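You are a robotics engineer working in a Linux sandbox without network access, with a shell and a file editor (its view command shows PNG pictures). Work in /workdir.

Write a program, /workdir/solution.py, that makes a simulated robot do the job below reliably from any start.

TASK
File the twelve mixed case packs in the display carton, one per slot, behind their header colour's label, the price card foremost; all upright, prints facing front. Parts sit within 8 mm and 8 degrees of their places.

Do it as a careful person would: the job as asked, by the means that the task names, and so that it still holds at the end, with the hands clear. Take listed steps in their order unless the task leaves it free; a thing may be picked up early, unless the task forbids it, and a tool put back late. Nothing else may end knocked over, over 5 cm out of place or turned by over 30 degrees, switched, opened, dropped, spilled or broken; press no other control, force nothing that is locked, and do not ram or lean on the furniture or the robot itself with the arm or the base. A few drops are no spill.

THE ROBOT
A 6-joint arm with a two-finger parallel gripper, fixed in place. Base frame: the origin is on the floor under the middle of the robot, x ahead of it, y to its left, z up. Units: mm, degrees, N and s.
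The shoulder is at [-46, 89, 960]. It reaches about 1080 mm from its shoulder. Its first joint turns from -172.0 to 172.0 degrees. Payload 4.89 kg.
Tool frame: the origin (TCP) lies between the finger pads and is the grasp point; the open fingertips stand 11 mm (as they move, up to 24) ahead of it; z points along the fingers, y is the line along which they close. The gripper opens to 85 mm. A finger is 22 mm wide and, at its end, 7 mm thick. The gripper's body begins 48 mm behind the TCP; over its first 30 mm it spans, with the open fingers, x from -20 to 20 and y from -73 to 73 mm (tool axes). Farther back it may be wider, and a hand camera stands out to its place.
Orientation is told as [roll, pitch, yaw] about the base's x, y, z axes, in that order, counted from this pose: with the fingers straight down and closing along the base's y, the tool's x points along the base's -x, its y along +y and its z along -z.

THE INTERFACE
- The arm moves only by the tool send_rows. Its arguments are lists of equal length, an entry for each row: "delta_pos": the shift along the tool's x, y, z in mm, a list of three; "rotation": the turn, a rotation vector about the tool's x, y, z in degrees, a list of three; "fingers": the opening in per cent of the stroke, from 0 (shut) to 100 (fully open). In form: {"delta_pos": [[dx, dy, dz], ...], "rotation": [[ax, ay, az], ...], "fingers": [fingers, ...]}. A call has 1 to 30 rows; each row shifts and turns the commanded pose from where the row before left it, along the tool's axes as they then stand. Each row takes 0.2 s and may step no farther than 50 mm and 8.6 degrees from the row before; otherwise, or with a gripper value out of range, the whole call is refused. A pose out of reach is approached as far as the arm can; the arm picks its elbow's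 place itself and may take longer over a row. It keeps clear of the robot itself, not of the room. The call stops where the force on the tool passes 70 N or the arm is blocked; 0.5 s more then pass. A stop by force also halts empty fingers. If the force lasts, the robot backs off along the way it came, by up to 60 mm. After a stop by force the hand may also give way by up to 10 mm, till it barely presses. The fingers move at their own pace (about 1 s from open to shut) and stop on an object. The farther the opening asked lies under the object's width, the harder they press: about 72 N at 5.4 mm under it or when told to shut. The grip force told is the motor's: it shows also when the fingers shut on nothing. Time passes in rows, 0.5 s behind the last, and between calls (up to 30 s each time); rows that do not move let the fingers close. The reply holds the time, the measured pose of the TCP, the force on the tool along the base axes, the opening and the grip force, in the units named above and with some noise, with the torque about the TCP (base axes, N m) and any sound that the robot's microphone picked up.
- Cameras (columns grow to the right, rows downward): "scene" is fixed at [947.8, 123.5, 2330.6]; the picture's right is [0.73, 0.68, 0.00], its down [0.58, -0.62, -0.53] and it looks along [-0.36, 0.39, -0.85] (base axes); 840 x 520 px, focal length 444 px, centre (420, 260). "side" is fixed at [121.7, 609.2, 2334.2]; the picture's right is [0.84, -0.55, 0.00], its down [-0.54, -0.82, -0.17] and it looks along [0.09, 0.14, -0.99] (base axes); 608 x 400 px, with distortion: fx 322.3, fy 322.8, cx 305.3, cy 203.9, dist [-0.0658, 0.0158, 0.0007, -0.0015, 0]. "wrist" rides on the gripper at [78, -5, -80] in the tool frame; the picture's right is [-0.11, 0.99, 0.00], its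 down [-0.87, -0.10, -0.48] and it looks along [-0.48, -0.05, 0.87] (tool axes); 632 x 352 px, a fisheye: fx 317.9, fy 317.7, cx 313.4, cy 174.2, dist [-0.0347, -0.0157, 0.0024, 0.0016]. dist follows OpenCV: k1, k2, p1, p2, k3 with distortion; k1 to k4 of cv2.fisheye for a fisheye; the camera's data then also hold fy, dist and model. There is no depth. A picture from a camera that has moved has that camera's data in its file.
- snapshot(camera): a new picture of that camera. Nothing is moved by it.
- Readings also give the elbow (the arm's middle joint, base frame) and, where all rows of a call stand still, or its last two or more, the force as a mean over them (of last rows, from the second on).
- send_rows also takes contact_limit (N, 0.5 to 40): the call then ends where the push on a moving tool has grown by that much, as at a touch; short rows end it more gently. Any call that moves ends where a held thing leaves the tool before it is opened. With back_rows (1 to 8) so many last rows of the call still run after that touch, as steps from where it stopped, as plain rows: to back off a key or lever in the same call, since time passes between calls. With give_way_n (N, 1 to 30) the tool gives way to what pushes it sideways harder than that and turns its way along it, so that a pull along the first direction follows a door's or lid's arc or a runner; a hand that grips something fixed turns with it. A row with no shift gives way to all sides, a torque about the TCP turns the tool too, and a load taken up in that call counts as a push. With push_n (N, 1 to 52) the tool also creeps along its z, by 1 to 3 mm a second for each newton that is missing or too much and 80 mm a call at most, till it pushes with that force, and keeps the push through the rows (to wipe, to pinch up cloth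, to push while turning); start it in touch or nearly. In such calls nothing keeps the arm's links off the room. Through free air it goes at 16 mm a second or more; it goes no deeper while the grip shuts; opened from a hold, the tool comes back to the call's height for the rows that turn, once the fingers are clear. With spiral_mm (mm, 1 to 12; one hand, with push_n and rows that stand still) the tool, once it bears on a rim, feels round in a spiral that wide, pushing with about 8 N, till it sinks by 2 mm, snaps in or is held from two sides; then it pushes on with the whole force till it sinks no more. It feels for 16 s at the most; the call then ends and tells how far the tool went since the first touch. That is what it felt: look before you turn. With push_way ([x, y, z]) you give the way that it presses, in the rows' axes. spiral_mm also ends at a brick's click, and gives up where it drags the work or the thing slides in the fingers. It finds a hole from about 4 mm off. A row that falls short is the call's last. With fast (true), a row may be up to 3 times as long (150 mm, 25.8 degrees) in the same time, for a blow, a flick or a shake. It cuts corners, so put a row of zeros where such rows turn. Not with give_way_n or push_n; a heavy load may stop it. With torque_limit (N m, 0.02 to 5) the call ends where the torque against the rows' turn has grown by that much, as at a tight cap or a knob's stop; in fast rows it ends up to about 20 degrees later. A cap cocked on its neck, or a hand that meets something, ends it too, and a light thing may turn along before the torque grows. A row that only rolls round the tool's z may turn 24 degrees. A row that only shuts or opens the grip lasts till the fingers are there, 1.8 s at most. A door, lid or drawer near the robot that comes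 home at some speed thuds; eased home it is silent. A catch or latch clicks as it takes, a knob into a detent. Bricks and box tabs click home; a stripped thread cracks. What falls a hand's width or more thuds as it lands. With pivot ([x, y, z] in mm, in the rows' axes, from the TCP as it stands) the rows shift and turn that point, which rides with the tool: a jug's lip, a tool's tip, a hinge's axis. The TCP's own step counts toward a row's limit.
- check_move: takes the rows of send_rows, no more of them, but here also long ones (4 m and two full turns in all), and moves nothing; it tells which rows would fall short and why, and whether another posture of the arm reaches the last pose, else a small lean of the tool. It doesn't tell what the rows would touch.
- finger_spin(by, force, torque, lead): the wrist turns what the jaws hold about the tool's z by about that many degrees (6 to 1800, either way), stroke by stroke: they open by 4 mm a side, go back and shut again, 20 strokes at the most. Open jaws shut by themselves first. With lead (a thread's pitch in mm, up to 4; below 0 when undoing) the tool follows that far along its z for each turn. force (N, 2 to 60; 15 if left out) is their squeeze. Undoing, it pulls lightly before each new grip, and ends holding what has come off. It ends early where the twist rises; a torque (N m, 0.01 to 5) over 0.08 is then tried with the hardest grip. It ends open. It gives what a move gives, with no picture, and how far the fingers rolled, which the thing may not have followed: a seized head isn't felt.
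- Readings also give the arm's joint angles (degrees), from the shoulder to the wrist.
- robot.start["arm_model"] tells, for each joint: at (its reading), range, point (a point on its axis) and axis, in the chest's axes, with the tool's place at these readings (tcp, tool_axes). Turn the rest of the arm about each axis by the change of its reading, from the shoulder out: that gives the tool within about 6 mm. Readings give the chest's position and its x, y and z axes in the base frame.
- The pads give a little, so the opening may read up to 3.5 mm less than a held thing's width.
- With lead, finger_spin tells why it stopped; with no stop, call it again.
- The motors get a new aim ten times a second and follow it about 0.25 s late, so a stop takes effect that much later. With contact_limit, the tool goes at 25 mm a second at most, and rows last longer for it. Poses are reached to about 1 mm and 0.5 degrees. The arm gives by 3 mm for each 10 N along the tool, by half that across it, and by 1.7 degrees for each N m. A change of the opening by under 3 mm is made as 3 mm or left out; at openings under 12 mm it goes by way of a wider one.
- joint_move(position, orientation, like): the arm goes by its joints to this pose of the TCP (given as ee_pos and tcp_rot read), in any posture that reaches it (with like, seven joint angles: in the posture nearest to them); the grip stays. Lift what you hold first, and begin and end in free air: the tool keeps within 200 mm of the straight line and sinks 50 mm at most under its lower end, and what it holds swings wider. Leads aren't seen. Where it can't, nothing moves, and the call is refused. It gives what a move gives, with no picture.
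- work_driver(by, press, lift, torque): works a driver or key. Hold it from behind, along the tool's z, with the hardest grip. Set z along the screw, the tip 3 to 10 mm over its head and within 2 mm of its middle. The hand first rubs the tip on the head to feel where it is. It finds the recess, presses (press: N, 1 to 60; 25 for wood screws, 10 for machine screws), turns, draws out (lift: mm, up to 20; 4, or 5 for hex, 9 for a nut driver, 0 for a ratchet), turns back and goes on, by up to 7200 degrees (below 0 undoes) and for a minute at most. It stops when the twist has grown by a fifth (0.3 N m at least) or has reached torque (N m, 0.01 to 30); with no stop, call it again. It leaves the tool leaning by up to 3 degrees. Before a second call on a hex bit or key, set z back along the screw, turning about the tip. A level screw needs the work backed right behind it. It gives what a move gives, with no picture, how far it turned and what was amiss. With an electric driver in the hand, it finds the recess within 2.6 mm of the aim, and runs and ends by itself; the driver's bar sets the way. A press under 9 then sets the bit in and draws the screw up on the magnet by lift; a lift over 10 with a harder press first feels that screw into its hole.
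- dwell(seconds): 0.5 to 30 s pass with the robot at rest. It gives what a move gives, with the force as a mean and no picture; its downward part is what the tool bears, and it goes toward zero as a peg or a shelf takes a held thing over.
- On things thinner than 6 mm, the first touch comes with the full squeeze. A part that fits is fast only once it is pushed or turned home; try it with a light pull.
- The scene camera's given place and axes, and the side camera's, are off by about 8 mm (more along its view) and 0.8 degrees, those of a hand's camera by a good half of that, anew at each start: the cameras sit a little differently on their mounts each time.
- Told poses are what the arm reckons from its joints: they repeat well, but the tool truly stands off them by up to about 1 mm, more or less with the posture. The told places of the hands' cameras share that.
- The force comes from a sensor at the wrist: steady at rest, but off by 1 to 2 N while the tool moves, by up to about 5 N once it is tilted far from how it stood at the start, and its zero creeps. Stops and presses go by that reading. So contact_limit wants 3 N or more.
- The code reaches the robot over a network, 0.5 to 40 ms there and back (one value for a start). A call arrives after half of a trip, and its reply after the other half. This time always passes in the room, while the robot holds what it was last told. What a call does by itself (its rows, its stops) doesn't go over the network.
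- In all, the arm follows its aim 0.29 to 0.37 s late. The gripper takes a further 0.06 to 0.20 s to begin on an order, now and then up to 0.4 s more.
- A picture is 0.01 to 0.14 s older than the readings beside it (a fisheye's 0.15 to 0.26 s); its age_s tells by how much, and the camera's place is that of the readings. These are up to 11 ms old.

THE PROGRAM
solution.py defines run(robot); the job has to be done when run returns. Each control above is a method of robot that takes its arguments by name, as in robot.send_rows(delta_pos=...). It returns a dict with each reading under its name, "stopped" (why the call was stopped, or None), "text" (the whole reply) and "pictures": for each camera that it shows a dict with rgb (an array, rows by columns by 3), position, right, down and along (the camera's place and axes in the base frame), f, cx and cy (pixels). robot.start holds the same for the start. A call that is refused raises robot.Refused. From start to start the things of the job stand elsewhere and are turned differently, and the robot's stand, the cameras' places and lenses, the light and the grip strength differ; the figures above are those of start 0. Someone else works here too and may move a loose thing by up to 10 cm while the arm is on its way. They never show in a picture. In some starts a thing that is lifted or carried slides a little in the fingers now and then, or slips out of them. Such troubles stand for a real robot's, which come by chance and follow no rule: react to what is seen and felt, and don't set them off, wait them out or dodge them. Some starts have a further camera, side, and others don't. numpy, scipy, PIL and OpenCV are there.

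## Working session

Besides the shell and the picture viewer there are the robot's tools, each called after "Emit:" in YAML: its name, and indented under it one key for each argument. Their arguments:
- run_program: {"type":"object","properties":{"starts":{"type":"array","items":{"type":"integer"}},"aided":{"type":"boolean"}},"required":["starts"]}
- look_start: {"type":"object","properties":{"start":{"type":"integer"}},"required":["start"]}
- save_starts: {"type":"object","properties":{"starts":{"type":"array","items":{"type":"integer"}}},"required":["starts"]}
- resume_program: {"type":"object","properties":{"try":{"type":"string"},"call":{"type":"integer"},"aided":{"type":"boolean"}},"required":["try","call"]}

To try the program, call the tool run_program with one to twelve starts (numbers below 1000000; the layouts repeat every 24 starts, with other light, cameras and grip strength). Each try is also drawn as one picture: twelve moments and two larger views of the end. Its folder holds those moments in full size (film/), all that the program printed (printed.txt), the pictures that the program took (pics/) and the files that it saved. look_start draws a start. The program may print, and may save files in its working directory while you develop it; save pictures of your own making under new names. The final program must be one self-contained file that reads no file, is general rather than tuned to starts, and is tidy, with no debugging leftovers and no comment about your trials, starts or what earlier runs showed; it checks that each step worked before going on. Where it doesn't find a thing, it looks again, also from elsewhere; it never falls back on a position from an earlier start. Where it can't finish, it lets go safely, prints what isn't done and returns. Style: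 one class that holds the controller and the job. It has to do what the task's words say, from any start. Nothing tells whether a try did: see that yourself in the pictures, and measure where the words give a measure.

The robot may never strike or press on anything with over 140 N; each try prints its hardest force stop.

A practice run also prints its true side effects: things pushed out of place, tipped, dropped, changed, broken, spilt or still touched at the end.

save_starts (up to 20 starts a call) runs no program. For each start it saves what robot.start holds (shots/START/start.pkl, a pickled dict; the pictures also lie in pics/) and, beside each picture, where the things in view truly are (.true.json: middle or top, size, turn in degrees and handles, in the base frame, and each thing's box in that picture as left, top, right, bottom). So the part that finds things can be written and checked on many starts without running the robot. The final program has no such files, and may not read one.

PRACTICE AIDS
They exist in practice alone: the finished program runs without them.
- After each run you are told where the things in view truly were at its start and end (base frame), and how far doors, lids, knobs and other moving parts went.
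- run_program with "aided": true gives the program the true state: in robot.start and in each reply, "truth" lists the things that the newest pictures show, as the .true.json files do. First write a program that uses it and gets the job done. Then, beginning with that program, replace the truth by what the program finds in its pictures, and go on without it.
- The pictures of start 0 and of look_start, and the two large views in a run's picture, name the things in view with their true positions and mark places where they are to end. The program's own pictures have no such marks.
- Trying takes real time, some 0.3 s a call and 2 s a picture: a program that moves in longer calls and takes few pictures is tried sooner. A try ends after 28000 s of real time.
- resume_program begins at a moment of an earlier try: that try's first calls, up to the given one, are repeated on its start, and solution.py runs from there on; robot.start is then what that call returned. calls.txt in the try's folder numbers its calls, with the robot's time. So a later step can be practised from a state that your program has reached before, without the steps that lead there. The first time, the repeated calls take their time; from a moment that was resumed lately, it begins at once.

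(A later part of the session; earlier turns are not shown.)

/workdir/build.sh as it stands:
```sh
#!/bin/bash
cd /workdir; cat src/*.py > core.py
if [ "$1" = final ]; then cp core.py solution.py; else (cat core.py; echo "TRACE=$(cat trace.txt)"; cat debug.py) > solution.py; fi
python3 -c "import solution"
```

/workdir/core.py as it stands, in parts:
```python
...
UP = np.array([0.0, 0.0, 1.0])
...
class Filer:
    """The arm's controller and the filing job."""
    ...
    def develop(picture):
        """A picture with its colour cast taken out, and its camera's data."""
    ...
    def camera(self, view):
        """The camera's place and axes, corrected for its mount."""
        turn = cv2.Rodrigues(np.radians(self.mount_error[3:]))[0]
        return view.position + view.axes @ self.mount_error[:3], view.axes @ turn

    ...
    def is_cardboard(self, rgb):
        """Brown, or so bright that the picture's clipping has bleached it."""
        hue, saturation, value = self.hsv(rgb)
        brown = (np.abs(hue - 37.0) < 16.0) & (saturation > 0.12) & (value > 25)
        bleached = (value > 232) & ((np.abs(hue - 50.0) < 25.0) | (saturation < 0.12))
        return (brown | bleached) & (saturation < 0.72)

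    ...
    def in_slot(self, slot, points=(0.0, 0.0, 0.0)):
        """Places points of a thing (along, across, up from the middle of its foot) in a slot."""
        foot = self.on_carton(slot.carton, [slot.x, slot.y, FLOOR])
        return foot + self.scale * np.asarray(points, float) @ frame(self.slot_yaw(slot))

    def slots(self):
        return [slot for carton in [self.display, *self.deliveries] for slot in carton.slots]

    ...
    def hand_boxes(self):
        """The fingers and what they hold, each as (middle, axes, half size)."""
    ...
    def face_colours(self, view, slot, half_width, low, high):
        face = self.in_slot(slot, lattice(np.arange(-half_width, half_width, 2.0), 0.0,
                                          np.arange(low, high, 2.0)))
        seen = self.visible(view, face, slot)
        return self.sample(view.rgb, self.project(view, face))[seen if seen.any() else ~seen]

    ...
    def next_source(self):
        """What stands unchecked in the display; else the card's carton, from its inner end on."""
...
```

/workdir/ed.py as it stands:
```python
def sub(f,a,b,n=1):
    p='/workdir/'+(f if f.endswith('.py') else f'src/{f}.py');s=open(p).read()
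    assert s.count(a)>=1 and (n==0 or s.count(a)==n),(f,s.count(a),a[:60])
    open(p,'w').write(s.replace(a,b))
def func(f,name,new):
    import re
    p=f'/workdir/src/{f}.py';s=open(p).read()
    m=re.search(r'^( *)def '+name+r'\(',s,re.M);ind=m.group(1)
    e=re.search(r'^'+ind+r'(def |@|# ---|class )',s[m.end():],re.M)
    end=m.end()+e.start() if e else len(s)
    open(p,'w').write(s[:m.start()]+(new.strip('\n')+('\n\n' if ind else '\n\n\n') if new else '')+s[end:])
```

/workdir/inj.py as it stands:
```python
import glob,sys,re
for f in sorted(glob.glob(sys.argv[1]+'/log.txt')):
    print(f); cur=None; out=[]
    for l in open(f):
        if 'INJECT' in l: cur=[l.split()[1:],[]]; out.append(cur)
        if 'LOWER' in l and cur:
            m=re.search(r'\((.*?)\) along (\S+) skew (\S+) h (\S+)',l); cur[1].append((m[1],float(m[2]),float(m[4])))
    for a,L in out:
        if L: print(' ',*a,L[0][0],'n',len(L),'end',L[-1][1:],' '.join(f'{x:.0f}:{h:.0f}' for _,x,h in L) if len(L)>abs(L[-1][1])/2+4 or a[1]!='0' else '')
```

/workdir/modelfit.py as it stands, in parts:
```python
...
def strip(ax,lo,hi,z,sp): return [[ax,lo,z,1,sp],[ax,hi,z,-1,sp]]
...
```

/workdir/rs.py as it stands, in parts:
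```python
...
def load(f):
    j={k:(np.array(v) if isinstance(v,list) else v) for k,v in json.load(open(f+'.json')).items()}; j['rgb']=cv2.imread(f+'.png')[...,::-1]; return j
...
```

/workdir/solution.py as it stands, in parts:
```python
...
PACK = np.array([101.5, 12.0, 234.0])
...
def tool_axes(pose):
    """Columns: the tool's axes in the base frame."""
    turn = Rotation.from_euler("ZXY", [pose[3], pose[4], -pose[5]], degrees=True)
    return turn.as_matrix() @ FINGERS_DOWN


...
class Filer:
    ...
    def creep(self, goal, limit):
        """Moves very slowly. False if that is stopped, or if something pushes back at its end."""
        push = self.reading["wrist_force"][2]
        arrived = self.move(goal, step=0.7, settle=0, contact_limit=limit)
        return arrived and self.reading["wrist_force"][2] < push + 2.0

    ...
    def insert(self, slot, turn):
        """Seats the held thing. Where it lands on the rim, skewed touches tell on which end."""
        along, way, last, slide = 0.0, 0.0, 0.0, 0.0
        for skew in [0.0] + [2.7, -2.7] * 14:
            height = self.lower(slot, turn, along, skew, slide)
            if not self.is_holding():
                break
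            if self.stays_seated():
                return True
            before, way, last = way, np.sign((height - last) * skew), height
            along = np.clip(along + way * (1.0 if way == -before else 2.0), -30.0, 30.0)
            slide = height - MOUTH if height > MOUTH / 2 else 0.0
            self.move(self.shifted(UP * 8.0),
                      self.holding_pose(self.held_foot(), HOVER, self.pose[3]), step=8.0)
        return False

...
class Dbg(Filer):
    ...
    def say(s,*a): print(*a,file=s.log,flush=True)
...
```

```bash
cd /workdir && python3 - <<'EOF'
import re,numpy as np
for s in (5011,5016):
    last=''
    for i,l in enumerate(open(f'runs/058_start{s}/log.txt')):
        if ' pic ' in l: last=l.strip()
        m=re.search(r'search dis (\S+) moved \[(.*?)\]',l)
        if m and 'survey' not in last and np.abs(np.array(m[2].split(),float)).max()>2: print(s,i,last,l.strip())
EOF
grep -n -A400 "INJECT -2.7" runs/058_start5023/log.txt | grep -E "held err|LOWER" | head -44 | awk '{$1="";printf "%s%s",$0,(NR%2?"":"\n")}' | cut -c1-120
```

```text
5011 381 #312 pic 50 file>transfer>insert>lower>lower search dis 0.93 moved [ 3.7  9.9  0.  -2.3] err [ 0.8  0.5 -0.3  0. ] 2nd 0.3
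5011 408 #338 pic 51 file>transfer>insert>lower>lower search dis 0.91 moved [ 1.5  4.   0.  -0.4] err [ 1.1  0.9 -0.3 -0.3] 2nd 0.6
5011 426 #354 pic 52 file>transfer>insert>lower>lower search dis 0.92 moved [ 1.   2.9  0.  -0.3] err [ 1.1  0.9 -0.3  0.4] 2nd 0.46
5011 448 #374 pic 53 file>transfer>insert>lower>lower search dis 0.91 moved [ 0.5  2.1  0.  -0.1] err [ 0.7  0.5 -0.3  0.3] 2nd 0.59
5011 949 #774 pic 106 file>transfer>insert>lower>lower search dis 0.87 moved [23.4  7.3  0.   7.4] err [ 0.8  0.2 -0.3  0.1] 2nd 0.61
5011 966 #789 pic 107 file>transfer>insert>lower>lower search dis 0.86 moved [25.8 11.   0.   7.8] err [ 0.8  1.4 -0.3 -0.1] 2nd 0.58
5011 988 #809 pic 108 file>transfer>insert>lower>lower search dis 0.87 moved [21.9 12.4  0.   6.9] err [ 1.2  0.7 -0.3 -0.2] 2nd 0.59
5011 1016 #835 pic 109 file>transfer>insert>lower>lower search dis 0.85 moved [5.4 3.6 0.  1.3] err [ 0.8  0.1 -0.3  0.1] 2nd 0.5
5011 1034 #851 pic 110 file>transfer>insert>lower>lower search dis 0.83 moved [4.9 3.5 0.  1.1] err [ 0.6  0.5 -0.3  0.2] 2nd 0.25
5011 1063 #878 pic 111 file>transfer>insert>lower>lower search dis 0.8 moved [4.  2.2 0.  0.5] err [ 0.5  0.6 -0.3 -0.2] 2nd 0.26
5011 1082 #895 pic 112 file>transfer>insert>lower>lower search dis 0.78 moved [3.1 2.2 0.  0.5] err [ 0.5  0.9 -0.3  0.3] 2nd 0.31
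5011 1225 #1013 pic 125 file>transfer>insert>lower>lower search dis 0.9 moved [ 0.3 18.3  0.  -5.9] err [-0.1  1.5 -0.3 -0.2] 2nd 0.67
5011 1258 #1044 pic 126 file>transfer>insert>lower>lower search dis 0.87 moved [ 0.1  3.4  0.  -0.7] err [ 0.2  1.  -0.3  0.1] 2nd 0.57
5011 1295 #1079 pic 127 file>transfer>insert>lower>lower search dis 0.87 moved [-0.3  2.3  0.  -0.4] err [-0.1  1.1 -0.3 -0.3] 2nd 0.63
5011 1314 #1096 pic 128 file>transfer>insert>lower>lower search dis 0.87 moved [-0.1  2.1  0.  -0.2] err [-0.2  1.1 -0.3  0.4] 2nd 0.65
5011 1801 #1494 pic 173 file>transfer>insert>lower>lower search dis 0.79 moved [ 0.9 23.   0.   0.6] err [-1.2  1.2 -0.3 -0.4] 2nd 0.24
5011 1838 #1529 pic 174 file>transfer>insert>lower>lower search dis 0.89 moved [-5.   5.   0.  -1.2] err [-0.8  0.3 -0.3  0.4] 2nd 0.32
5011 1876 #1565 pic 175 file>transfer>insert>lower>lower search dis 0.86 moved [-6.1  7.1  0.  -1.7] err [-0.9  0.3 -0.3  0.7] 2nd 0.61
5011 1917 #1604 pic 176 file>transfer>insert>lower>lower search dis 0.85 moved [-3.3  3.9  0.  -1.1] err [-1.1  0.1 -0.3 -0.4] 2nd 0.35
5011 2179 #1831 pic 194 file>transfer>insert>lower>lower search dis 0.65 moved [ 2.4 -1.7  0.   0. ] err [ 3.1  0.5 -0.3  0.1] 2nd 0.33
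5011 2194 #1844 pic 195 file>transfer>insert>lower>lower search dis 0.7 moved [ 2.5 -1.8  0.   0. ] err [ 3.2  0.5 -0.3  0.1] 2nd 0.37
5011 2208 #1856 pic 196 file>transfer>insert>lower>lower search dis 0.91 moved [-2.2  1.7  0.  -0. ] err [-0.2  1.5 -0.3  0.1] 2nd 0.62
5011 2268 #1903 pic 203 file>transfer>carry search dis 0.59 moved [0.9 2.8 0.  0.7] err [-0.4  3.5 -0.3  0.8] 2nd 0.51
5011 2273 #1906 pic 204 file>transfer>insert>lower>lower search dis 0.85 moved [-1.1 -2.7  0.  -0.8] err [ 0.2  0.7 -0.3  0. ] 2nd 0.62
5016 372 #298 pic 53 file>transfer>carry search dis 0.92 moved [ 3.1 -0.8  0.  -0.5] err [-0.9  1.3 -0.6 -0.1] 2nd 0.71
 held err [-4.3 -0. -0.3] tilt 3 yaw 0 held err [-4.6 -0.8 -0.7] tilt 3 yaw 0
 LOWER (-108.0, -40.5) along 0.0 skew 0.0 h 49.1 held err [-4.4 0. -0.3] tilt 3 yaw 0
 LOWER (-108.0, -40.5) along 0.0 skew 2.7 h 45.0 held err [-7.3 -0.3 5.3] tilt 5 yaw 0
 LOWER (-108.0, -40.5) along -2.0 skew -2.7 h 39.1 held err [-7.5 -0.6 5.4] tilt 5 yaw 0
 LOWER (-108.0, -40.5) along -1.0 skew 2.7 h 44.9 held err [-7.5 -0.1 5.8] tilt 5 yaw 0
 LOWER (-108.0, -40.5) along 1.0 skew -2.7 h 39.4 held err [-7.3 -0.1 5.6] tilt 6 yaw 0
 LOWER (-108.0, -40.5) along 3.0 skew 2.7 h 45.4 held err [-8.1 -0.2 5.7] tilt 6 yaw 0
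 LOWER (-108.0, -40.5) along 5.0 skew -2.7 h 39.7 held err [-8.2 -0.4 6. ] tilt 6 yaw 0
 LOWER (-108.0, -40.5) along 7.0 skew 2.7 h 46.6 held err [-7.7 -0.4 5.9] tilt 6 yaw 0
 LOWER (-108.0, -40.5) along 9.0 skew -2.7 h 40.1 held err [-8.1 0.6 5.6] tilt 6 yaw 0
 LOWER (-108.0, -40.5) along 11.0 skew 2.7 h 40.0 held err [-11.4 -0.2 11.2] tilt 9 yaw 0
 LOWER (-108.0, -40.5) along 10.0 skew -2.7 h 33.6 held err [-11.6 -0.1 11.6] tilt 9 yaw 0
 LOWER (-108.0, -40.5) along 11.0 skew 2.7 h 40.4 held err [-11.5 -0.3 11.7] tilt 9 yaw 0
 LOWER (-108.0, -40.5) along 13.0 skew -2.7 h 33.6 held err [-12.1 -0.1 11.4] tilt 9 yaw 0
 LOWER (-108.0, -40.5) along 15.0 skew 2.7 h 41.4 held err [-11.6 0.4 11.5] tilt 9 yaw 0
 LOWER (-108.0, -40.5) along 17.0 skew -2.7 h 34.4 held err [-12.2 -0. 11.4] tilt 9 yaw 0
 LOWER (-108.0, -40.5) along 19.0 skew 2.7 h 42.2 held err [-11.8 0.2 11.1] tilt 9 yaw 0
 LOWER (-108.0, -40.5) along 21.0 skew -2.7 h 34.7 held err [-12. -0.3 12.1] tilt 9 yaw 0
 LOWER (-108.0, -40.5) along 23.0 skew 2.7 h 43.0 held err [-11.8 -0.1 11.9] tilt 10 yaw 0
 LOWER (-108.0, -40.5) along 25.0 skew -2.7 h 35.6 held err [-12. 0.2 12.1] tilt 9 yaw 0
```

```bash
cd /workdir; sed -n 925,968p runs/058_start5011/log.txt | cut -c1-135 | sed "s/the force on the tool changed by as much.*/F/"
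```

```text
  #759 mv straddle 1615.6 [463.7, 618.2, 994.6] [0.1, -0.2, 38.5] [-0.8, -0.1, 0.0] 26.4 
  #760 mv set_fingers 1617.0 [463.6, 618.0, 994.8] [0.0, -0.1, 38.4] [-0.5, -0.4, -0.5] 13.6 
  #761 mv straddle 1620.5 [463.5, 618.0, 963.5] [0.0, -0.1, 38.4] [-0.3, -0.8, 0.2] 13.6 
  #762 mv set_fingers 1622.3 [463.5, 618.0, 963.5] [0.0, -0.1, 38.4] [-0.4, -0.8, 0.4] 2.0 
   grip 2.0 85.8 tilt 0
#763 pic 102 file>grasp>close_on
   held err [ 0.2 -0.3 -0.5] tilt 0 yaw 180
   -> grasp [(51.0, 17.3, None)] True
#765 pic 103 file>transfer>draw_out>draw_out>header_overlap>header_overlap
   held err [ 0.2 -0.3 -0.5] tilt 0 yaw 180
   OVERLAP 7.37
  #766 mv draw_out 1625.1 [463.4, 618.1, 1026.3] [0.0, -0.1, 38.4] [-0.1, -0.6, -1.0] 2.0 
#768 pic 104 file>transfer>draw_out>draw_out>header_overlap>header_overlap
   held err [ 0.2 -0.5 -0.1] tilt 0 yaw 180
   OVERLAP 7.77
   DRAW True
   INJECT -4.6 0
  #769 mv carry 1630.8 [534.4, 354.4, 1090.6] [0.3, 4.3, 130.3] [-0.4, -0.1, -0.4] 2.0 
#771 pic 105 file>transfer>carry
   held err [-8.4  0.1 -0.7] tilt 4 yaw 180
   search dis 0.84 moved [ 1.9 -0.5  0.   0. ] err [ 0.6  1.3 -0.3 -0.3] 2nd 0.47
  #772 mv carry 1635.2 [651.0, 454.7, 1055.1] [0.0, 4.6, 131.1] [-1.0, -0.7, -1.0] 2.0 
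   -> carry [(51.0, 17.3, None), (0.0, 55.5, 'pink')] True
#774 pic 106 file>transfer>insert>lower>lower
   held err [-8.3  0.6 -0.3] tilt 5 yaw 180
   search dis 0.87 moved [23.4  7.3  0.   7.4] err [ 0.8  0.2 -0.3  0.1] 2nd 0.61
  #775 mv lower 1638.1 [670.7, 466.9, 1054.2] [0.0, 4.6, 138.1] [-1.4, -0.5, -0.9] 2.0 
  #776 mv creep 1642.0 [671.5, 466.2, 1044.3] [0.1, 4.5, 138.0] [-1.2, -1.1, -0.4] 2.0 ['stopped in row 17: the force on the tool chang
  #777 mv sink 1643.8 [671.5, 466.1, 1048.3] [0.0, 4.6, 138.1] [-0.7, -0.8, -0.3] 2.0 
  #778 mv creep 1646.7 [671.2, 466.4, 1041.5] [0.0, 4.6, 138.1] [-1.4, -0.3, -0.3] 2.0 
  #779 mv creep 1652.7 [670.5, 467.5, 1022.8] [0.1, 4.4, 138.0] [-1.5, -0.2, 0.0] 2.0 
  #780 mv trim 1653.9 [670.8, 466.7, 1022.2] [0.1, 4.4, 138.0] [-1.9, -0.7, -0.8] 2.0 
  #781 mv trim 1655.1 [671.6, 467.2, 1022.2] [0.2, 4.4, 138.0] [-2.3, -0.6, -0.3] 2.0 
  #782 mv creep 1658.9 [671.0, 467.5, 1013.0] [0.0, 4.5, 138.1] [-1.6, -0.1, -0.3] 2.0 ['stopped in row 16: the force on the tool chang
  #783 mv sink 1660.9 [671.3, 467.4, 1016.8] [0.0, 4.5, 138.1] [-1.1, -0.4, -0.7] 2.0 
  #784 mv creep 1663.2 [671.1, 467.5, 1013.0] [0.1, 4.5, 138.1] [-0.2, -0.3, 0.0] 2.0 ['stopped in row 8: the force on the tool changed
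  #785 mv sink 1665.0 [671.0, 467.7, 1016.9] [0.0, 4.5, 138.1] [-1.3, -0.4, -0.6] 2.0 
  #786 mv creep 1667.3 [671.7, 467.4, 1013.1] [0.1, 4.4, 138.1] [-0.2, -0.4, -0.1] 2.0 ['stopped in row 9: the force on the tool change
   LOWER (0.0, 55.5) along 0.0 skew 0.0 h 50.9
  #787 mv insert 1670.0 [671.3, 467.5, 1055.4] [0.0, 4.5, 138.1] [-0.6, 0.0, -1.0] 2.0 
#789 pic 107 file>transfer>insert>lower>lower
   held err [-8.8 -0.5 -0.4] tilt 5 yaw 180
   search dis 0.86 moved [25.8 11.   0.   7.8] err [ 0.8  1.4 -0.3 -0.1] 2nd 0.58
  #790 mv lower 1673.2 [699.1, 475.9, 1053.4] [0.3, 1.5, 145.5] [-1.8, -1.3, -0.5] 2.0 
```

```bash
cd /workdir && n=$(grep -n "LOWER (-108.0, -40.5) along 11.0 skew 2.7 h 40.0" runs/058_start5023/log.txt | cut -d: -f1); sed -n $((n-20)),${n}p runs/058_start5023/log.txt | cut -c1-135 | sed "s/the force on the tool changed by as much.*/F/"; n=$(grep -n "LOWER (-108.0, -40.5) along 0.0 skew 2.7" runs/058_start5023/log.txt | cut -d: -f1); sed -n $((n-14)),${n}p runs/058_start5023/log.txt | cut -c1-135 | sed "s/the force on the tool changed by as much.*/F/"
```

```text
   search dis 0.84 moved [-0.2 -0.2  0.  -0. ] err [-0.5  0.6 -0.4 -0. ] 2nd 0.32
  #1518 mv lower 3299.2 [465.4, 533.6, 1106.1] [0.0, -3.6, -46.8] [0.0, -0.1, -0.2] 2.0 
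  #1519 mv creep 3304.9 [466.0, 532.8, 1089.1] [0.0, -3.6, -46.8] [0.5, 1.0, -0.1] 2.0 ['stopped in row 26: the force on the tool chang
  #1520 mv sink 3306.7 [466.3, 533.0, 1093.4] [0.0, -3.6, -46.8] [0.1, 0.4, 0.5] 2.0 
  #1521 mv creep 3309.5 [466.3, 532.9, 1085.6] [0.0, -3.6, -46.8] [0.1, 0.7, 0.4] 2.0 
  #1522 mv creep 3314.9 [465.3, 533.1, 1069.9] [0.4, -3.2, -47.3] [0.8, -0.1, 1.4] 2.0 ['stopped in row 23: the force on the tool chang
  #1523 mv sink 3316.7 [465.4, 533.9, 1073.7] [0.4, -3.2, -47.3] [0.7, -0.1, -0.1] 2.0 
  #1524 mv creep 3319.3 [465.3, 532.9, 1067.0] [0.4, -3.2, -47.3] [0.2, 0.6, -0.4] 2.0 
  #1525 mv creep 3320.9 [464.9, 532.8, 1069.4] [-0.3, -3.2, -47.3] [0.2, 0.4, 0.0] 2.0 
  #1526 mv trim 3322.1 [467.1, 534.9, 1070.3] [-0.3, -3.2, -47.3] [0.0, 0.1, -0.2] 2.0 
  #1527 mv creep 3326.7 [466.9, 533.9, 1057.4] [-0.3, -3.2, -47.3] [0.8, 0.9, 0.8] 2.0 ['stopped in row 20: the force on the tool chang
  #1528 mv sink 3328.5 [467.0, 533.8, 1061.6] [-0.3, -3.2, -47.3] [0.2, 1.1, 0.3] 2.0 
  #1529 mv creep 3331.4 [467.7, 533.3, 1054.8] [-0.4, -3.1, -47.2] [-0.4, 0.4, 1.5] 2.0 
  #1530 mv creep 3334.9 [467.0, 534.3, 1047.3] [-0.4, -3.1, -47.2] [0.4, 0.2, 4.4] 2.0 ['stopped in row 15: the force on the tool chang
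  #1531 mv sink 3336.7 [466.6, 534.1, 1050.9] [-0.3, -3.2, -47.3] [0.2, 0.0, 0.3] 2.0 
  #1532 mv creep 3338.9 [467.5, 533.8, 1047.8] [-0.4, -3.2, -46.8] [0.8, 0.2, 0.6] 2.0 ['stopped in row 8: the force on the tool change
  #1533 mv sink 3340.7 [467.2, 534.0, 1051.7] [-0.3, -3.2, -46.8] [0.0, -0.2, -0.2] 2.0 
  #1534 mv creep 3342.6 [467.4, 533.9, 1048.0] [-0.3, -3.2, -46.8] [0.6, 0.3, 1.1] 2.0 ['stopped in row 7: the force on the tool change
  #1535 mv sink 3344.5 [467.2, 533.8, 1052.6] [-0.3, -3.2, -46.8] [0.1, -0.7, 1.2] 2.0 
  #1536 mv creep 3347.3 [467.4, 533.8, 1047.2] [-0.4, -3.1, -46.7] [0.0, 0.6, 1.6] 2.0 ['stopped in row 11: the force on the tool chang
   LOWER (-108.0, -40.5) along 11.0 skew 2.7 h 40.0
   search dis 0.79 moved [-0.1  0.   0.   0. ] err [-0.4  0.8 -0.4  0.1] 2nd 0.45
  #1390 mv lower 2980.4 [465.0, 533.9, 1106.7] [-0.1, -0.5, -46.6] [1.0, -0.4, 0.0] 2.0 
  #1391 mv creep 2982.8 [465.1, 534.1, 1102.0] [-0.1, -0.5, -46.6] [0.2, 0.5, 0.1] 2.0 ['stopped in row 9: the force on the tool change
  #1392 mv sink 2984.6 [465.0, 534.0, 1105.6] [-0.1, -0.5, -46.6] [0.5, 0.4, 0.3] 2.0 
  #1393 mv creep 2987.2 [465.3, 534.3, 1099.0] [-0.1, -0.5, -46.6] [0.2, 0.1, 0.3] 2.0 
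  #1394 mv creep 2992.0 [465.2, 533.3, 1086.0] [-0.1, -0.5, -47.1] [-0.5, 1.3, 0.4] 2.0 ['stopped in row 22: the force on the tool chan
  #1395 mv sink 2993.8 [465.3, 534.1, 1089.6] [-0.1, -0.5, -47.1] [0.2, 0.4, 0.4] 2.0 
  #1396 mv creep 2996.4 [463.9, 533.1, 1082.6] [-0.1, -0.5, -47.1] [0.5, 0.4, -0.4] 2.0 
  #1397 mv creep 3000.5 [465.9, 533.9, 1070.9] [-0.1, -0.5, -47.1] [0.6, 0.4, 0.4] 2.0 
  #1398 mv creep 3007.0 [466.0, 533.0, 1053.6] [0.0, -0.6, -47.1] [1.4, -0.8, 4.0] 2.0 ['stopped in row 30: the force on the tool chang
  #1399 mv sink 3008.8 [466.0, 533.9, 1056.8] [0.1, -0.5, -47.1] [0.4, -0.1, -0.5] 2.0 
  #1400 mv creep 3010.8 [465.7, 533.0, 1053.8] [0.1, -0.5, -47.1] [0.7, 0.7, 0.5] 2.0 ['stopped in row 7: the force on the tool changed
  #1401 mv sink 3012.6 [465.7, 533.1, 1057.7] [0.1, -0.5, -47.1] [-0.2, 0.4, 0.6] 2.0 
  #1402 mv creep 3015.1 [465.8, 532.7, 1053.5] [0.1, -0.5, -47.1] [0.2, 0.3, 1.5] 2.0 ['stopped in row 10: the force on the tool change
   LOWER (-108.0, -40.5) along 0.0 skew 2.7 h 45.0
```

```bash
cd /workdir && python3 - <<'EOF'
from ed import *
sub('b_arm','< push + 2.0','< push + limit')
sub('f_job','[2.7, -2.7] * 14','[2.7, -2.7] * 12')
sub('f_job','along + way * (1.0 if way == -before else 2.0), -30.0, 30.0)','along + way * (2.0 + way * before), -40.0, 40.0)')
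EOF
./build.sh && cat >> solution.py <<'EOF'

_old=Dbg.insert
def _inj(s,slot,turn):
    if slot.carton is s.display:
        rng=s.__dict__.setdefault('rng',np.random.default_rng(int(abs(s.robot.start['ee_pos'][0])*10)))
        h=s.held; th=rng.uniform(-1,1)*rng.choice([1.8,5]) if h.size is PACK else rng.uniform(-2,2); dx=0 if h.size is PACK else rng.choice([-5,-3.5,3.5,5])
        w=tool_axes([0,0,0,0,0,h.tilt])@h.foot+[dx,0,0]; h.tilt+=th; h.axes=tool_axes([0,0,0,0,0,h.tilt]); h.foot=w@h.axes
        s.say('   INJECT',round(th,1),dx)
    return _old(s,slot,turn)
Dbg.insert=_inj
EOF
```

```text
(no output)
```

Emit:
run_program:
  starts: [5002,5011,5023]
  aided: true

```text
start 5002: the program ran to its end; ended at 3053 s after 1426 calls; force stops 0; side effects: none; picture: runs/059_start5002/film.png
truly, at the start (base frame, mm): yellow-topped case pack middle [397.0, 681.0, 883.0], turned 39.0 degrees; teal-topped case pack middle [419.0, 653.0, 883.0], turned 39.0 degrees; pink-topped case pack middle [855.0, 70.0, 883.0], turned -140.0 degrees; pink-topped case pack middle [460.0, 602.0, 883.0], turned 39.0 degrees; yellow-topped case pack middle [483.0, 574.0, 883.0], turned 39.0 degrees; teal-topped case pack middle [506.0, 546.0, 883.0], turned 39.0 degrees; pink-topped case pack middle [790.0, 147.0, 883.0], turned 40.0 degrees; yellow-topped case pack middle [809.0, 124.0, 883.0], turned 40.0 degrees; teal-topped case pack middle [442.0, 625.0, 883.0], turned 39.0 degrees; yellow-topped case pack middle [763.0, 179.0, 883.0], turned 40.0 degrees; teal-topped case pack middle [836.0, 92.0, 883.0], turned 40.0 degrees; pink-topped case pack middle [882.0, 37.0, 883.0], turned -140.0 degrees; price card middle [754.0, 51.0, 806.0],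 turned -50.0 degrees; delivery carton middle [808.0, 96.0, 783.0], turned -50.0 degrees; display carton middle [625.0, 346.0, 783.0], turned -50.0 degrees
truly, at the end (base frame, mm): yellow-topped case pack middle [519.0, 411.0, 883.0], turned -51.0 degrees; teal-topped case pack middle [666.0, 231.0, 883.0], turned -51.0 degrees; pink-topped case pack middle [619.0, 343.0, 883.0], turned -51.0 degrees; pink-topped case pack middle [649.0, 370.0, 882.0], turned -51.0 degrees; yellow-topped case pack middle [550.0, 437.0, 882.0], turned -51.0 degrees; teal-topped case pack middle [715.0, 272.0, 882.0], turned -51.0 degrees; pink-topped case pack middle [671.0, 388.0, 883.0], turned -51.0 degrees; yellow-topped case pack middle [576.0, 459.0, 882.0], turned -51.0 degrees; teal-topped case pack middle [698.0, 256.0, 882.0], turned -51.0 degrees; yellow-topped case pack middle [599.0, 477.0, 883.0], turned -51.0 degrees; teal-topped case pack middle [749.0, 300.0, 882.0], turned -51.0 degrees; pink-topped case pack middle [597.0, 326.0, 882.0], turned -51.0 degrees; price card middle [572.0, 305.0, 806.0], turned -51.0 degrees; display carton middle [626.0, 349.0, 783.0], turned -51.0 degrees
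Everything is filed.
VERDICT OK 13 worst 6.2 [] ['held#82', 'h52#95', 'cling#95', 'held#98', 'h54#109', 'cling#109', 'held#112', 'h49#121', 'cling#121', 'held#124', 'h55#133', 'cling#133']

start 5011: the program ran to its end; ended at 3181 s after 1493 calls; force stops 0; side effects: none; picture: runs/059_start5011/film.png
truly, at the start (base frame, mm): yellow-topped case pack middle [860.0, 203.0, 862.0], turned -143.0 degrees; teal-topped case pack middle [884.0, 171.0, 862.0], turned -143.0 degrees; pink-topped case pack middle [421.0, 672.0, 862.0], turned 38.0 degrees; pink-topped case pack middle [442.0, 647.0, 862.0], turned 38.0 degrees; yellow-topped case pack middle [919.0, 124.0, 862.0], turned 37.0 degrees; teal-topped case pack middle [482.0, 595.0, 862.0], turned 38.0 degrees; pink-topped case pack middle [462.0, 621.0, 862.0], turned -142.0 degrees; yellow-topped case pack middle [845.0, 224.0, 862.0], turned -143.0 degrees; teal-topped case pack middle [385.0, 719.0, 862.0], turned 38.0 degrees; yellow-topped case pack middle [822.0, 255.0, 862.0], turned 37.0 degrees; teal-topped case pack middle [900.0, 150.0, 862.0], turned -143.0 degrees; pink-topped case pack middle [401.0, 698.0, 862.0], turned -142.0 degrees; price card middle [807.0, 138.0, 792.0], turned -53.0 degrees; delivery carton middle [858.0, 176.0, 772.0], turned -53.0 degrees
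truly, at the end (base frame, mm): yellow-topped case pack middle [535.0, 488.0, 862.0], turned -49.0 degrees; teal-topped case pack middle [717.0, 367.0, 862.0], turned -49.0 degrees; pink-topped case pack middle [608.0, 416.0, 862.0], turned -49.0 degrees; pink-topped case pack middle [629.0, 432.0, 862.0], turned -49.0 degrees; yellow-topped case pack middle [515.0, 474.0, 862.0], turned -49.0 degrees; teal-topped case pack middle [701.0, 355.0, 862.0], turned -49.0 degrees; pink-topped case pack middle [651.0, 453.0, 862.0], turned -49.0 degrees; yellow-topped case pack middle [563.0, 516.0, 862.0], turned -49.0 degrees; teal-topped case pack middle [678.0, 335.0, 862.0], turned -49.0 degrees; yellow-topped case pack middle [583.0, 532.0, 862.0], turned -49.0 degrees; teal-topped case pack middle [650.0, 312.0, 862.0], turned -50.0 degrees; pink-topped case pack middle [586.0, 394.0, 862.0], turned -49.0 degrees; price card middle [563.0, 374.0, 792.0], turned -49.0 degrees; display carton middle [611.0, 417.0, 772.0], turned -49.0 degrees; delivery carton middle [420.0, 646.0, 772.0], turned -52.0 degrees
Everything is filed.
VERDICT OK 13 worst 6.5 [] ['held#76', 'h50#85', 'cling#85', 'held#88', 'h53#99', 'cling#99', 'held#102', 'h48#110', 'cling#110', 'held#113', 'h50#167', 'cling#167']

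start 5023: the program ran to its end; ended at 3098 s after 1473 calls; force stops 0; side effects: filed b2 on the floor; picture: runs/059_start5023/film.png
truly, at the start (base frame, mm): yellow-topped case pack middle [822.0, 232.0, 890.0], turned -134.0 degrees; teal-topped case pack middle [412.0, 673.0, 890.0], turned 43.0 degrees; pink-topped case pack middle [769.0, 283.0, 890.0], turned -134.0 degrees; pink-topped case pack middle [742.0, 309.0, 890.0], turned -134.0 degrees; yellow-topped case pack middle [361.0, 726.0, 890.0], turned 43.0 degrees; teal-topped case pack middle [437.0, 646.0, 890.0], turned 43.0 degrees; pink-topped case pack middle [849.0, 207.0, 890.0], turned -134.0 degrees; yellow-topped case pack middle [387.0, 699.0, 890.0], turned 43.0 degrees; teal-topped case pack middle [311.0, 779.0, 890.0], turned 43.0 degrees; yellow-topped case pack middle [796.0, 258.0, 890.0], turned -134.0 degrees; teal-topped case pack middle [875.0, 181.0, 890.0], turned -134.0 degrees; pink-topped case pack middle [336.0, 753.0, 890.0], turned 43.0 degrees; price card middle [748.0, 177.0, 812.0], turned -44.0 degrees
truly, at the end (base frame, mm): yellow-topped case pack middle [524.0, 570.0, 890.0], turned -46.0 degrees; teal-topped case pack middle [689.0, 403.0, 890.0], turned -46.0 degrees; pink-topped case pack middle [601.0, 480.0, 890.0], turned -46.0 degrees; pink-topped case pack middle [624.0, 505.0, 890.0], turned -46.0 degrees; yellow-topped case pack middle [469.0, 518.0, 890.0], turned -46.0 degrees; teal-topped case pack middle [712.0, 423.0, 890.0], turned -47.0 degrees; pink-topped case pack middle [548.0, 435.0, 890.0], turned -46.0 degrees; yellow-topped case pack middle [682.0, 171.0, 14.0], turned 102.0 degrees; teal-topped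 case pack middle [656.0, 372.0, 890.0], turned -46.0 degrees; yellow-topped case pack middle [552.0, 598.0, 890.0], turned -46.0 degrees; teal-topped case pack middle [638.0, 354.0, 890.0], turned -47.0 degrees; pink-topped case pack middle [577.0, 459.0, 890.0], turned -46.0 degrees; price card middle [536.0, 417.0, 812.0], turned -46.0 degrees; display carton middle [585.0, 467.0, 789.0], turned -46.0 degrees
Everything is filed.
VERDICT BAD 11 worst 6.5 [('pink-', 7, 0, 3), ('yello', 968, 148, 90)] ['held#78', 'h48#91', 'cling#91', 'held#94', 'h45#114', 'cling#114', 'held#117', 'h50#135', 'cling#135', 'held#138', 'h45#153', 'cling#153']
```

```bash
cd /workdir && python3 inj.py 'runs/059*'; ./build.sh final
```

```text
runs/059_start5002/log.txt
  -3.8 0 -108.0, 55.5 n 9 end (14.0, 8.8) 
  -0.9 0 0.0, 55.5 n 4 end (5.0, -0.1) 
  3.1 0 -108.0, 23.5 n 10 end (-13.0, 5.4) 
  -0.6 0 108.0, 55.5 n 4 end (5.0, -0.1) 
  -1.9 5.0 0.0, -66.0 n 5 end (8.0, 0.6) 0:43 0:44 2:41 5:48 8:1
  -0.7 0 108.0, 23.5 n 7 end (4.0, -0.7) 0:48 0:50 2:46 5:47 8:52 7:47 4:-1
  -0.6 0 -108.0, -8.5 n 2 end (0.0, 3.0) 
  -4.7 0 0.0, 23.5 n 7 end (14.0, 5.8) 
  0.5 0 108.0, -8.5 n 1 end (0.0, 0.4) 
  0.7 0 108.0, -40.5 n 3 end (-2.0, 0.3) 
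  -3.0 0 -108.0, -40.5 n 6 end (11.0, 0.4) 
  0.8 0 0.0, -8.5 n 3 end (-2.0, 0.3) 
  -0.9 0 0.0, -40.5 n 4 end (5.0, 0.1) 
runs/059_start5011/log.txt
  -1.5 0 -108.0, 55.5 n 4 end (5.0, 0.3) 
  1.2 0 -108.0, 23.5 n 3 end (-2.0, 0.8) 
  -1.0 0 0.0, 55.5 n 4 end (5.0, -0.1) 
  1.5 0 108.0, 55.5 n 4 end (-5.0, 0.1) 
  0.6 -5.0 0.0, -66.0 n 4 end (-5.0, 1.5) 0:45 0:42 -2:48 -5:2
  -3.8 0 -108.0, -8.5 n 11 end (16.0, 0.9) 
  -1.1 0 108.0, 23.5 n 4 end (5.0, -0.2) 
  -2.4 0 0.0, 55.5 n 6 end (11.0, 1.2) 
  -4.6 0 0.0, 23.5 n 8 end (17.0, 1.1) 
  0.0 0 0.0, -8.5 n 1 end (0.0, 0.2) 
  -1.7 0 0.0, -40.5 n 5 end (8.0, 0.2) 
  -2.5 0 108.0, -8.5 n 9 end (10.0, 0.4) 
  -1.4 0 108.0, -40.5 n 4 end (5.0, 0.2) 
  -2.7 0 -108.0, -40.5 n 6 end (11.0, 0.3) 
runs/059_start5023/log.txt
  1.0 0 0.0, 55.5 n 5 end (-8.0, -0.5) 
  -1.7 0 0.0, 23.5 n 5 end (8.0, 0.1) 
  0.1 0 -108.0, 55.5 n 1 end (0.0, 0.0) 
  -1.3 0 -108.0, 23.5 n 5 end (8.0, 0.3) 
  1.0 -3.5 0.0, -66.0 n 3 end (-2.0, 5.1) 0:46 0:42 -2:5
  0.1 0 108.0, 55.5 n 1 end (0.0, 0.1) 
  -0.8 0 108.0, 23.5 n 4 end (5.0, -0.0) 
  2.5 0 -108.0, -8.5 n 4 end (-1.0, 31.0) 
  4.8 0 -108.0, -40.5 n 9 end (-20.0, 0.1) 
  0.7 0 0.0, -8.5 n 4 end (-5.0, -0.3) 
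  1.4 0 108.0, -8.5 n 4 end (-5.0, -0.2) 
  -0.9 0 0.0, -40.5 n 4 end (5.0, -0.3) 
  2.2 0 108.0, -40.5 n 7 end (-14.0, -0.7) 
```

```bash
cd /workdir && f=runs/059_start5023/log.txt; n=$(grep -n "INJECT 2.5" $f | cut -d: -f1); m=$(grep -n "h 31.0" $f | cut -d: -f1); sed -n $n,${m}p $f | grep -E "held err|LOWER"; sed -n $((m-12)),$((m+14))p $f | cut -c1-130 | sed "s/the force on the tool.*/F/"; python3 - <<'EOF'
import pickle,cv2,numpy as np,re
R=pickle.load(open('runs/059_start5023/recs.pkl','rb'))['recs']
L=open('runs/059_start5023/log.txt').read(); k=int(re.search(r'pic (\d+)',L[L.index('h 31.0'):])[1])
ims=[]
for i in (k-1,k,k+1,k+6,k+7,k+8):
    im=np.ascontiguousarray(R[i]['pictures']['wrist']['rgb'][...,::-1]); cv2.putText(im,str(i),(5,22),0,.8,(0,0,255),2); ims.append(im)
    print(i,R[i]['tag'][-20:],[(t['centre'],t['tilt']) for t in R[i]['truth'] if 'yellow-topped case' in t['name'] and t['tilt']>3])
cv2.imwrite('tmp/m.png',np.vstack([np.hstack(ims[:3]),np.hstack(ims[3:])]))
EOF
```

```text
   held err [5.6 0.1 0.1] tilt 0 yaw 0
   LOWER (-108.0, -8.5) along 0.0 skew 0.0 h 47.6
   held err [ 5.8  0.3 -0.4] tilt 3 yaw 0
   LOWER (-108.0, -8.5) along 0.0 skew 2.7 h 44.0
   held err [ 5.6  0.2 -0.2] tilt 3 yaw 0
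   LOWER (-108.0, -8.5) along -2.0 skew -2.7 h 37.3
   held err [10.5  0.4 12.1] tilt 7 yaw 0
   LOWER (-108.0, -8.5) along -1.0 skew 2.7 h 31.0
  #787 mv creep 1614.1 [489.0, 558.0, 1076.4] [-0.2, -5.0, -46.6] [0.5, -0.4, 0.4] 2.0 
  #788 mv creep 1616.1 [488.9, 557.7, 1071.4] [-0.2, -5.0, -46.6] [-0.3, 0.3, 0.5] 2.0 
  #789 mv trim 1617.3 [490.9, 556.7, 1071.3] [-0.2, -5.0, -46.6] [-0.2, 0.6, 1.1] 2.0 
  #790 mv creep 1624.0 [489.9, 557.0, 1050.1] [-0.2, -5.0, -46.6] [-0.6, -0.2, -0.3] 2.0 
  #791 mv creep 1626.6 [489.5, 557.7, 1044.6] [-0.2, -5.0, -46.6] [0.0, -0.1, 1.4] 2.0 ['stopped in row 11: F
  #792 mv sink 1628.4 [489.5, 557.6, 1048.7] [-0.2, -5.0, -46.6] [-0.4, 0.2, 0.2] 2.0 
  #793 mv creep 1631.2 [489.5, 557.5, 1041.9] [-0.2, -5.0, -46.6] [0.2, 0.6, 0.6] 2.0 
  #794 mv creep 1632.9 [489.4, 557.6, 1039.9] [-0.2, -5.1, -46.6] [-0.1, 0.7, 1.4] 2.0 ['stopped in row 6: F
  #795 mv sink 1634.7 [489.4, 557.7, 1043.9] [-0.2, -5.0, -46.6] [0.0, 0.7, 0.0] 2.0 
  #796 mv creep 1637.1 [490.0, 556.7, 1040.3] [-0.2, -5.0, -46.6] [-0.2, 0.3, 0.4] 2.0 ['stopped in row 9: F
  #797 mv sink 1638.9 [489.8, 556.6, 1044.2] [-0.2, -5.0, -46.6] [0.3, 0.6, 1.1] 2.0 
  #798 mv creep 1641.2 [489.7, 556.8, 1040.0] [-0.2, -5.1, -46.6] [-0.3, 0.3, 1.1] 2.0 ['stopped in row 9: F
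   LOWER (-108.0, -8.5) along -1.0 skew 2.7 h 31.0
  #799 mv set_fingers 1642.4 [489.7, 556.8, 1040.0] [-0.2, -5.1, -46.6] [-0.3, 0.4, 0.7] 16.1 
  #800 mv stays_seated 1643.3 [489.9, 556.8, 1048.3] [-0.2, -5.1, -46.6] [0.0, 0.3, 0.7] 16.1 
  #801 mv set_fingers 1644.7 [489.9, 556.8, 1048.3] [-0.2, -5.0, -46.6] [-0.1, 0.2, 0.8] 0.0 
   -> insert [(-108.0, -8.5, 'yellow')] True
  #802 mv set_fingers 1646.1 [489.9, 556.8, 1048.3] [-0.2, -5.0, -46.6] [0.3, 0.5, 0.9] 16.1 
  #803 mv rise 1646.9 [489.6, 556.8, 1060.9] [-0.2, -5.0, -46.6] [-0.5, 0.5, -0.1] 16.1 
  #804 mv read_pack 1650.3 [430.9, 487.2, 1077.2] [-0.2, -15.5, 43.6] [0.9, 0.7, 0.2] 84.7 
#806 pic 98 file>inspect>inspect>read_pack
   shares ['read_pack'] {'yellow': 0.33, 'teal': 0.0, 'pink': 0.0}
   face pack 0.77 1064 true None
  #807 mv find_carton 1653.0 [503.2, 537.0, 1066.2] [-0.1, 10.8, 43.5] [-0.2, 0.5, 0.4] 84.7 
#809 pic 99 file>inspect>inspect>find_carton
   search dis 0.91 moved [ 0.5 -0.6  0.   0.1] err [ 0.3  1.2 -0.2 -0.5] 2nd 0.37
  #810 mv read_pack 1656.0 [406.0, 462.3, 1087.4] [0.3, -20.6, 43.5] [0.4, 0.0, 0.8] 84.7 
97 r>insert>lower>lower [([503.0, 542.0, 1005.0], 7)]
98 ct>inspect>read_pack [([432.0, 616.0, 875.0], 90)]
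99 >inspect>find_carton [([432.0, 616.0, 875.0], 90)]
104 erlap>header_overlap [([433.0, 615.0, 875.0], 90)]
105 erlap>header_overlap [([433.0, 615.0, 875.0], 90)]
106 file>transfer>carry [([682.0, 171.0, 14.0], 90)]
```

View /workdir/tmp/m.png

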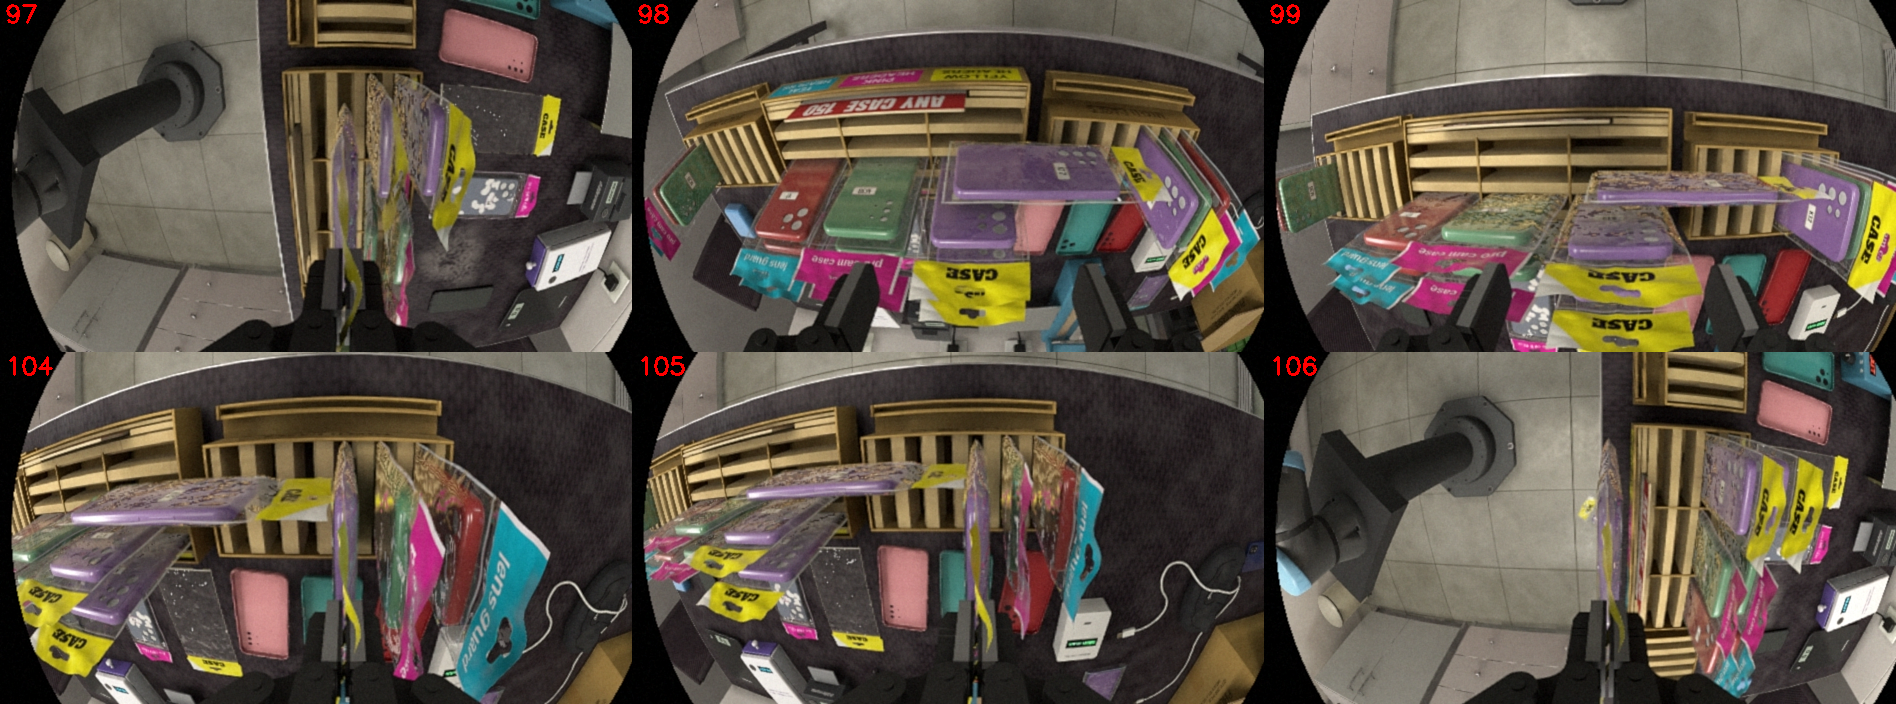

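```bash
cd /workdir && cat > emp.py <<'EOF'
import pickle,glob,numpy as np,sys
from core import *
from multiprocessing import Pool
def one(p):
    try: D=pickle.load(open(p,'rb'))
    except Exception: return []
    out=[]
    for i,r in enumerate(D['recs']):
        if 'read_pack' not in r['tag'] or not r.get('truth'): continue
        f=Filer.__new__(Filer); f.__dict__.update(r['state'])
        try:
            v=f.develop(r['pictures']['wrist']); v.hand=f.hand_boxes()
            eye,ax=f.camera(v); S=[s for s in f.slots() if s.size[2]>100]
            src=f.next_source()
        except Exception as e: return []
        if src is None or src.size[2]<100: continue
        def present(s): return any('topped case' in t['name'] and np.linalg.norm(t['centre']-f.in_slot(s,UP*117))<13 for t in r['truth'])
        def share(s): return [float(f.is_cardboard(f.face_colours(v,s,28,a,b)).mean()) for a,b in((62,80),(66,78),(56,84))]
        disp=src.carton is f.display
        out.append((p,i,disp,'real',present(src),share(src)))
        nb=[s for s in src.carton.packs if not s.full and 25<np.hypot(s.x-src.x,s.y-src.y)<36 and (s.y<src.y or not disp)]
        if nb and not present(nb[0]): out.append((p,i,disp,'next',False,share(nb[0])))
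    return out
if __name__=='__main__':
    R=sum(Pool(4).map(one,sorted(glob.glob('runs/*/recs.pkl'))),[]); pickle.dump(R,open('tmp/emp.pkl','wb'))
    print(len({r[0] for r in R}),'runs')
    for disp in(True,False):
        for kind,pr in(('real',True),('real',False),('next',False)):
            A=np.array([r[5] for r in R if r[2:5]==(disp,kind,pr)])
            if len(A): print(disp,kind,pr,len(A),np.percentile(A,[0,1,5,50,95,99,100],axis=0).T.round(2).tolist())
EOF
python3 emp.py
```

```text
22 runs
True real True 237 [[0.0, 0.0, 0.0, 0.0, 0.0, 0.0, 0.04], [0.0, 0.0, 0.0, 0.0, 0.0, 0.0, 0.01], [0.0, 0.0, 0.0, 0.0, 0.01, 0.08, 0.17]]
True real False 2 [[0.12, 0.12, 0.12, 0.12, 0.12, 0.12, 0.12], [0.11, 0.11, 0.11, 0.12, 0.12, 0.12, 0.12], [0.12, 0.12, 0.12, 0.15, 0.17, 0.17, 0.17]]
True next False 181 [[0.98, 0.99, 1.0, 1.0, 1.0, 1.0, 1.0], [0.97, 0.98, 1.0, 1.0, 1.0, 1.0, 1.0], [0.99, 0.99, 1.0, 1.0, 1.0, 1.0, 1.0]]
False real True 242 [[0.0, 0.0, 0.0, 0.0, 0.15, 0.39, 0.54], [0.0, 0.0, 0.0, 0.0, 0.15, 0.42, 0.56], [0.0, 0.0, 0.0, 0.0, 0.21, 0.4, 0.55]]
False real False 3 [[0.84, 0.84, 0.84, 0.84, 0.86, 0.86, 0.86], [0.82, 0.82, 0.82, 0.83, 0.89, 0.9, 0.9], [0.75, 0.75, 0.76, 0.83, 0.85, 0.85, 0.85]]
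False next False 201 [[0.0, 0.86, 1.0, 1.0, 1.0, 1.0, 1.0], [0.0, 0.83, 1.0, 1.0, 1.0, 1.0, 1.0], [0.0, 0.86, 1.0, 1.0, 1.0, 1.0, 1.0]]
```

```bash
cd /workdir && sed -i 's/^        def share(s): .*/        def share(s): return [max(f.colour_shares([v],f.in_slot(s,lattice(np.arange(-42.,43.,3.),0.,np.arange(a,b,2.))),s).values()) for a,b in((198,226),(192,220))]/' emp.py && python3 emp.py; f=runs/059_start5023/log.txt; m=$(grep -n "h 31.0" $f | cut -d: -f1); sed -n $((m+14)),$((m+22))p $f | grep -E "shares|inspect \("; grep -h "LOWER" runs/05[789]*/log.txt | awk '$NF<36 && $NF>9' | cut -c9-
```

```text
22 runs
True real True 237 [[0.67, 0.69, 0.73, 0.81, 0.89, 0.91, 0.92], [0.48, 0.5, 0.52, 0.73, 0.87, 0.9, 0.92]]
True real False 2 [[0.33, 0.33, 0.34, 0.38, 0.42, 0.43, 0.43], [0.16, 0.16, 0.16, 0.21, 0.25, 0.26, 0.26]]
True next False 181 [[0.0, 0.0, 0.0, 0.13, 0.3, 0.34, 0.38], [0.0, 0.0, 0.0, 0.0, 0.12, 0.2, 0.21]]
False real True 242 [[0.0, 0.6, 0.65, 0.77, 0.89, 0.95, 0.95], [0.0, 0.42, 0.48, 0.73, 0.89, 0.95, 0.96]]
False real False 3 [[0.24, 0.24, 0.24, 0.25, 0.34, 0.34, 0.34], [0.11, 0.11, 0.11, 0.17, 0.25, 0.26, 0.26]]
False next False 201 [[0.0, 0.0, 0.0, 0.1, 0.23, 0.27, 0.28], [0.0, 0.0, 0.0, 0.0, 0.09, 0.11, 0.14]]
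   shares ['read_pack'] {'yellow': 0.43, 'teal': 0.0, 'pink': 0.0}
   -> inspect (-108.0, -8.5) ('yellow', 0.0)
   shares ['read_pack'] {'yellow': 0.81, 'teal': 0.0, 'pink': 0.0}
 (-108.0, 23.5) along 8.0 skew 2.7 h 32.9
 (108.0, -40.5) along -24.0 skew 2.7 h 9.6
 (-108.0, -40.5) along 10.0 skew -2.7 h 33.6
 (-108.0, -40.5) along 13.0 skew -2.7 h 33.6
 (-108.0, -40.5) along 17.0 skew -2.7 h 34.4
 (-108.0, -40.5) along 21.0 skew -2.7 h 34.7
 (-108.0, -40.5) along 25.0 skew -2.7 h 35.6
 (-108.0, -40.5) along 30.0 skew -2.7 h 35.1
 (-108.0, -40.5) along 30.0 skew -2.7 h 35.0
 (-108.0, -40.5) along 30.0 skew -2.7 h 35.1
 (-108.0, -40.5) along 30.0 skew -2.7 h 34.8
 (-17.0, 17.3) along 0.0 skew 0.0 h 34.0
 (-17.0, 17.3) along 2.0 skew -2.7 h 31.4
 (0.0, -40.5) along -26.0 skew -2.7 h 32.5
 (-108.0, -8.5) along -1.0 skew 2.7 h 31.0
```

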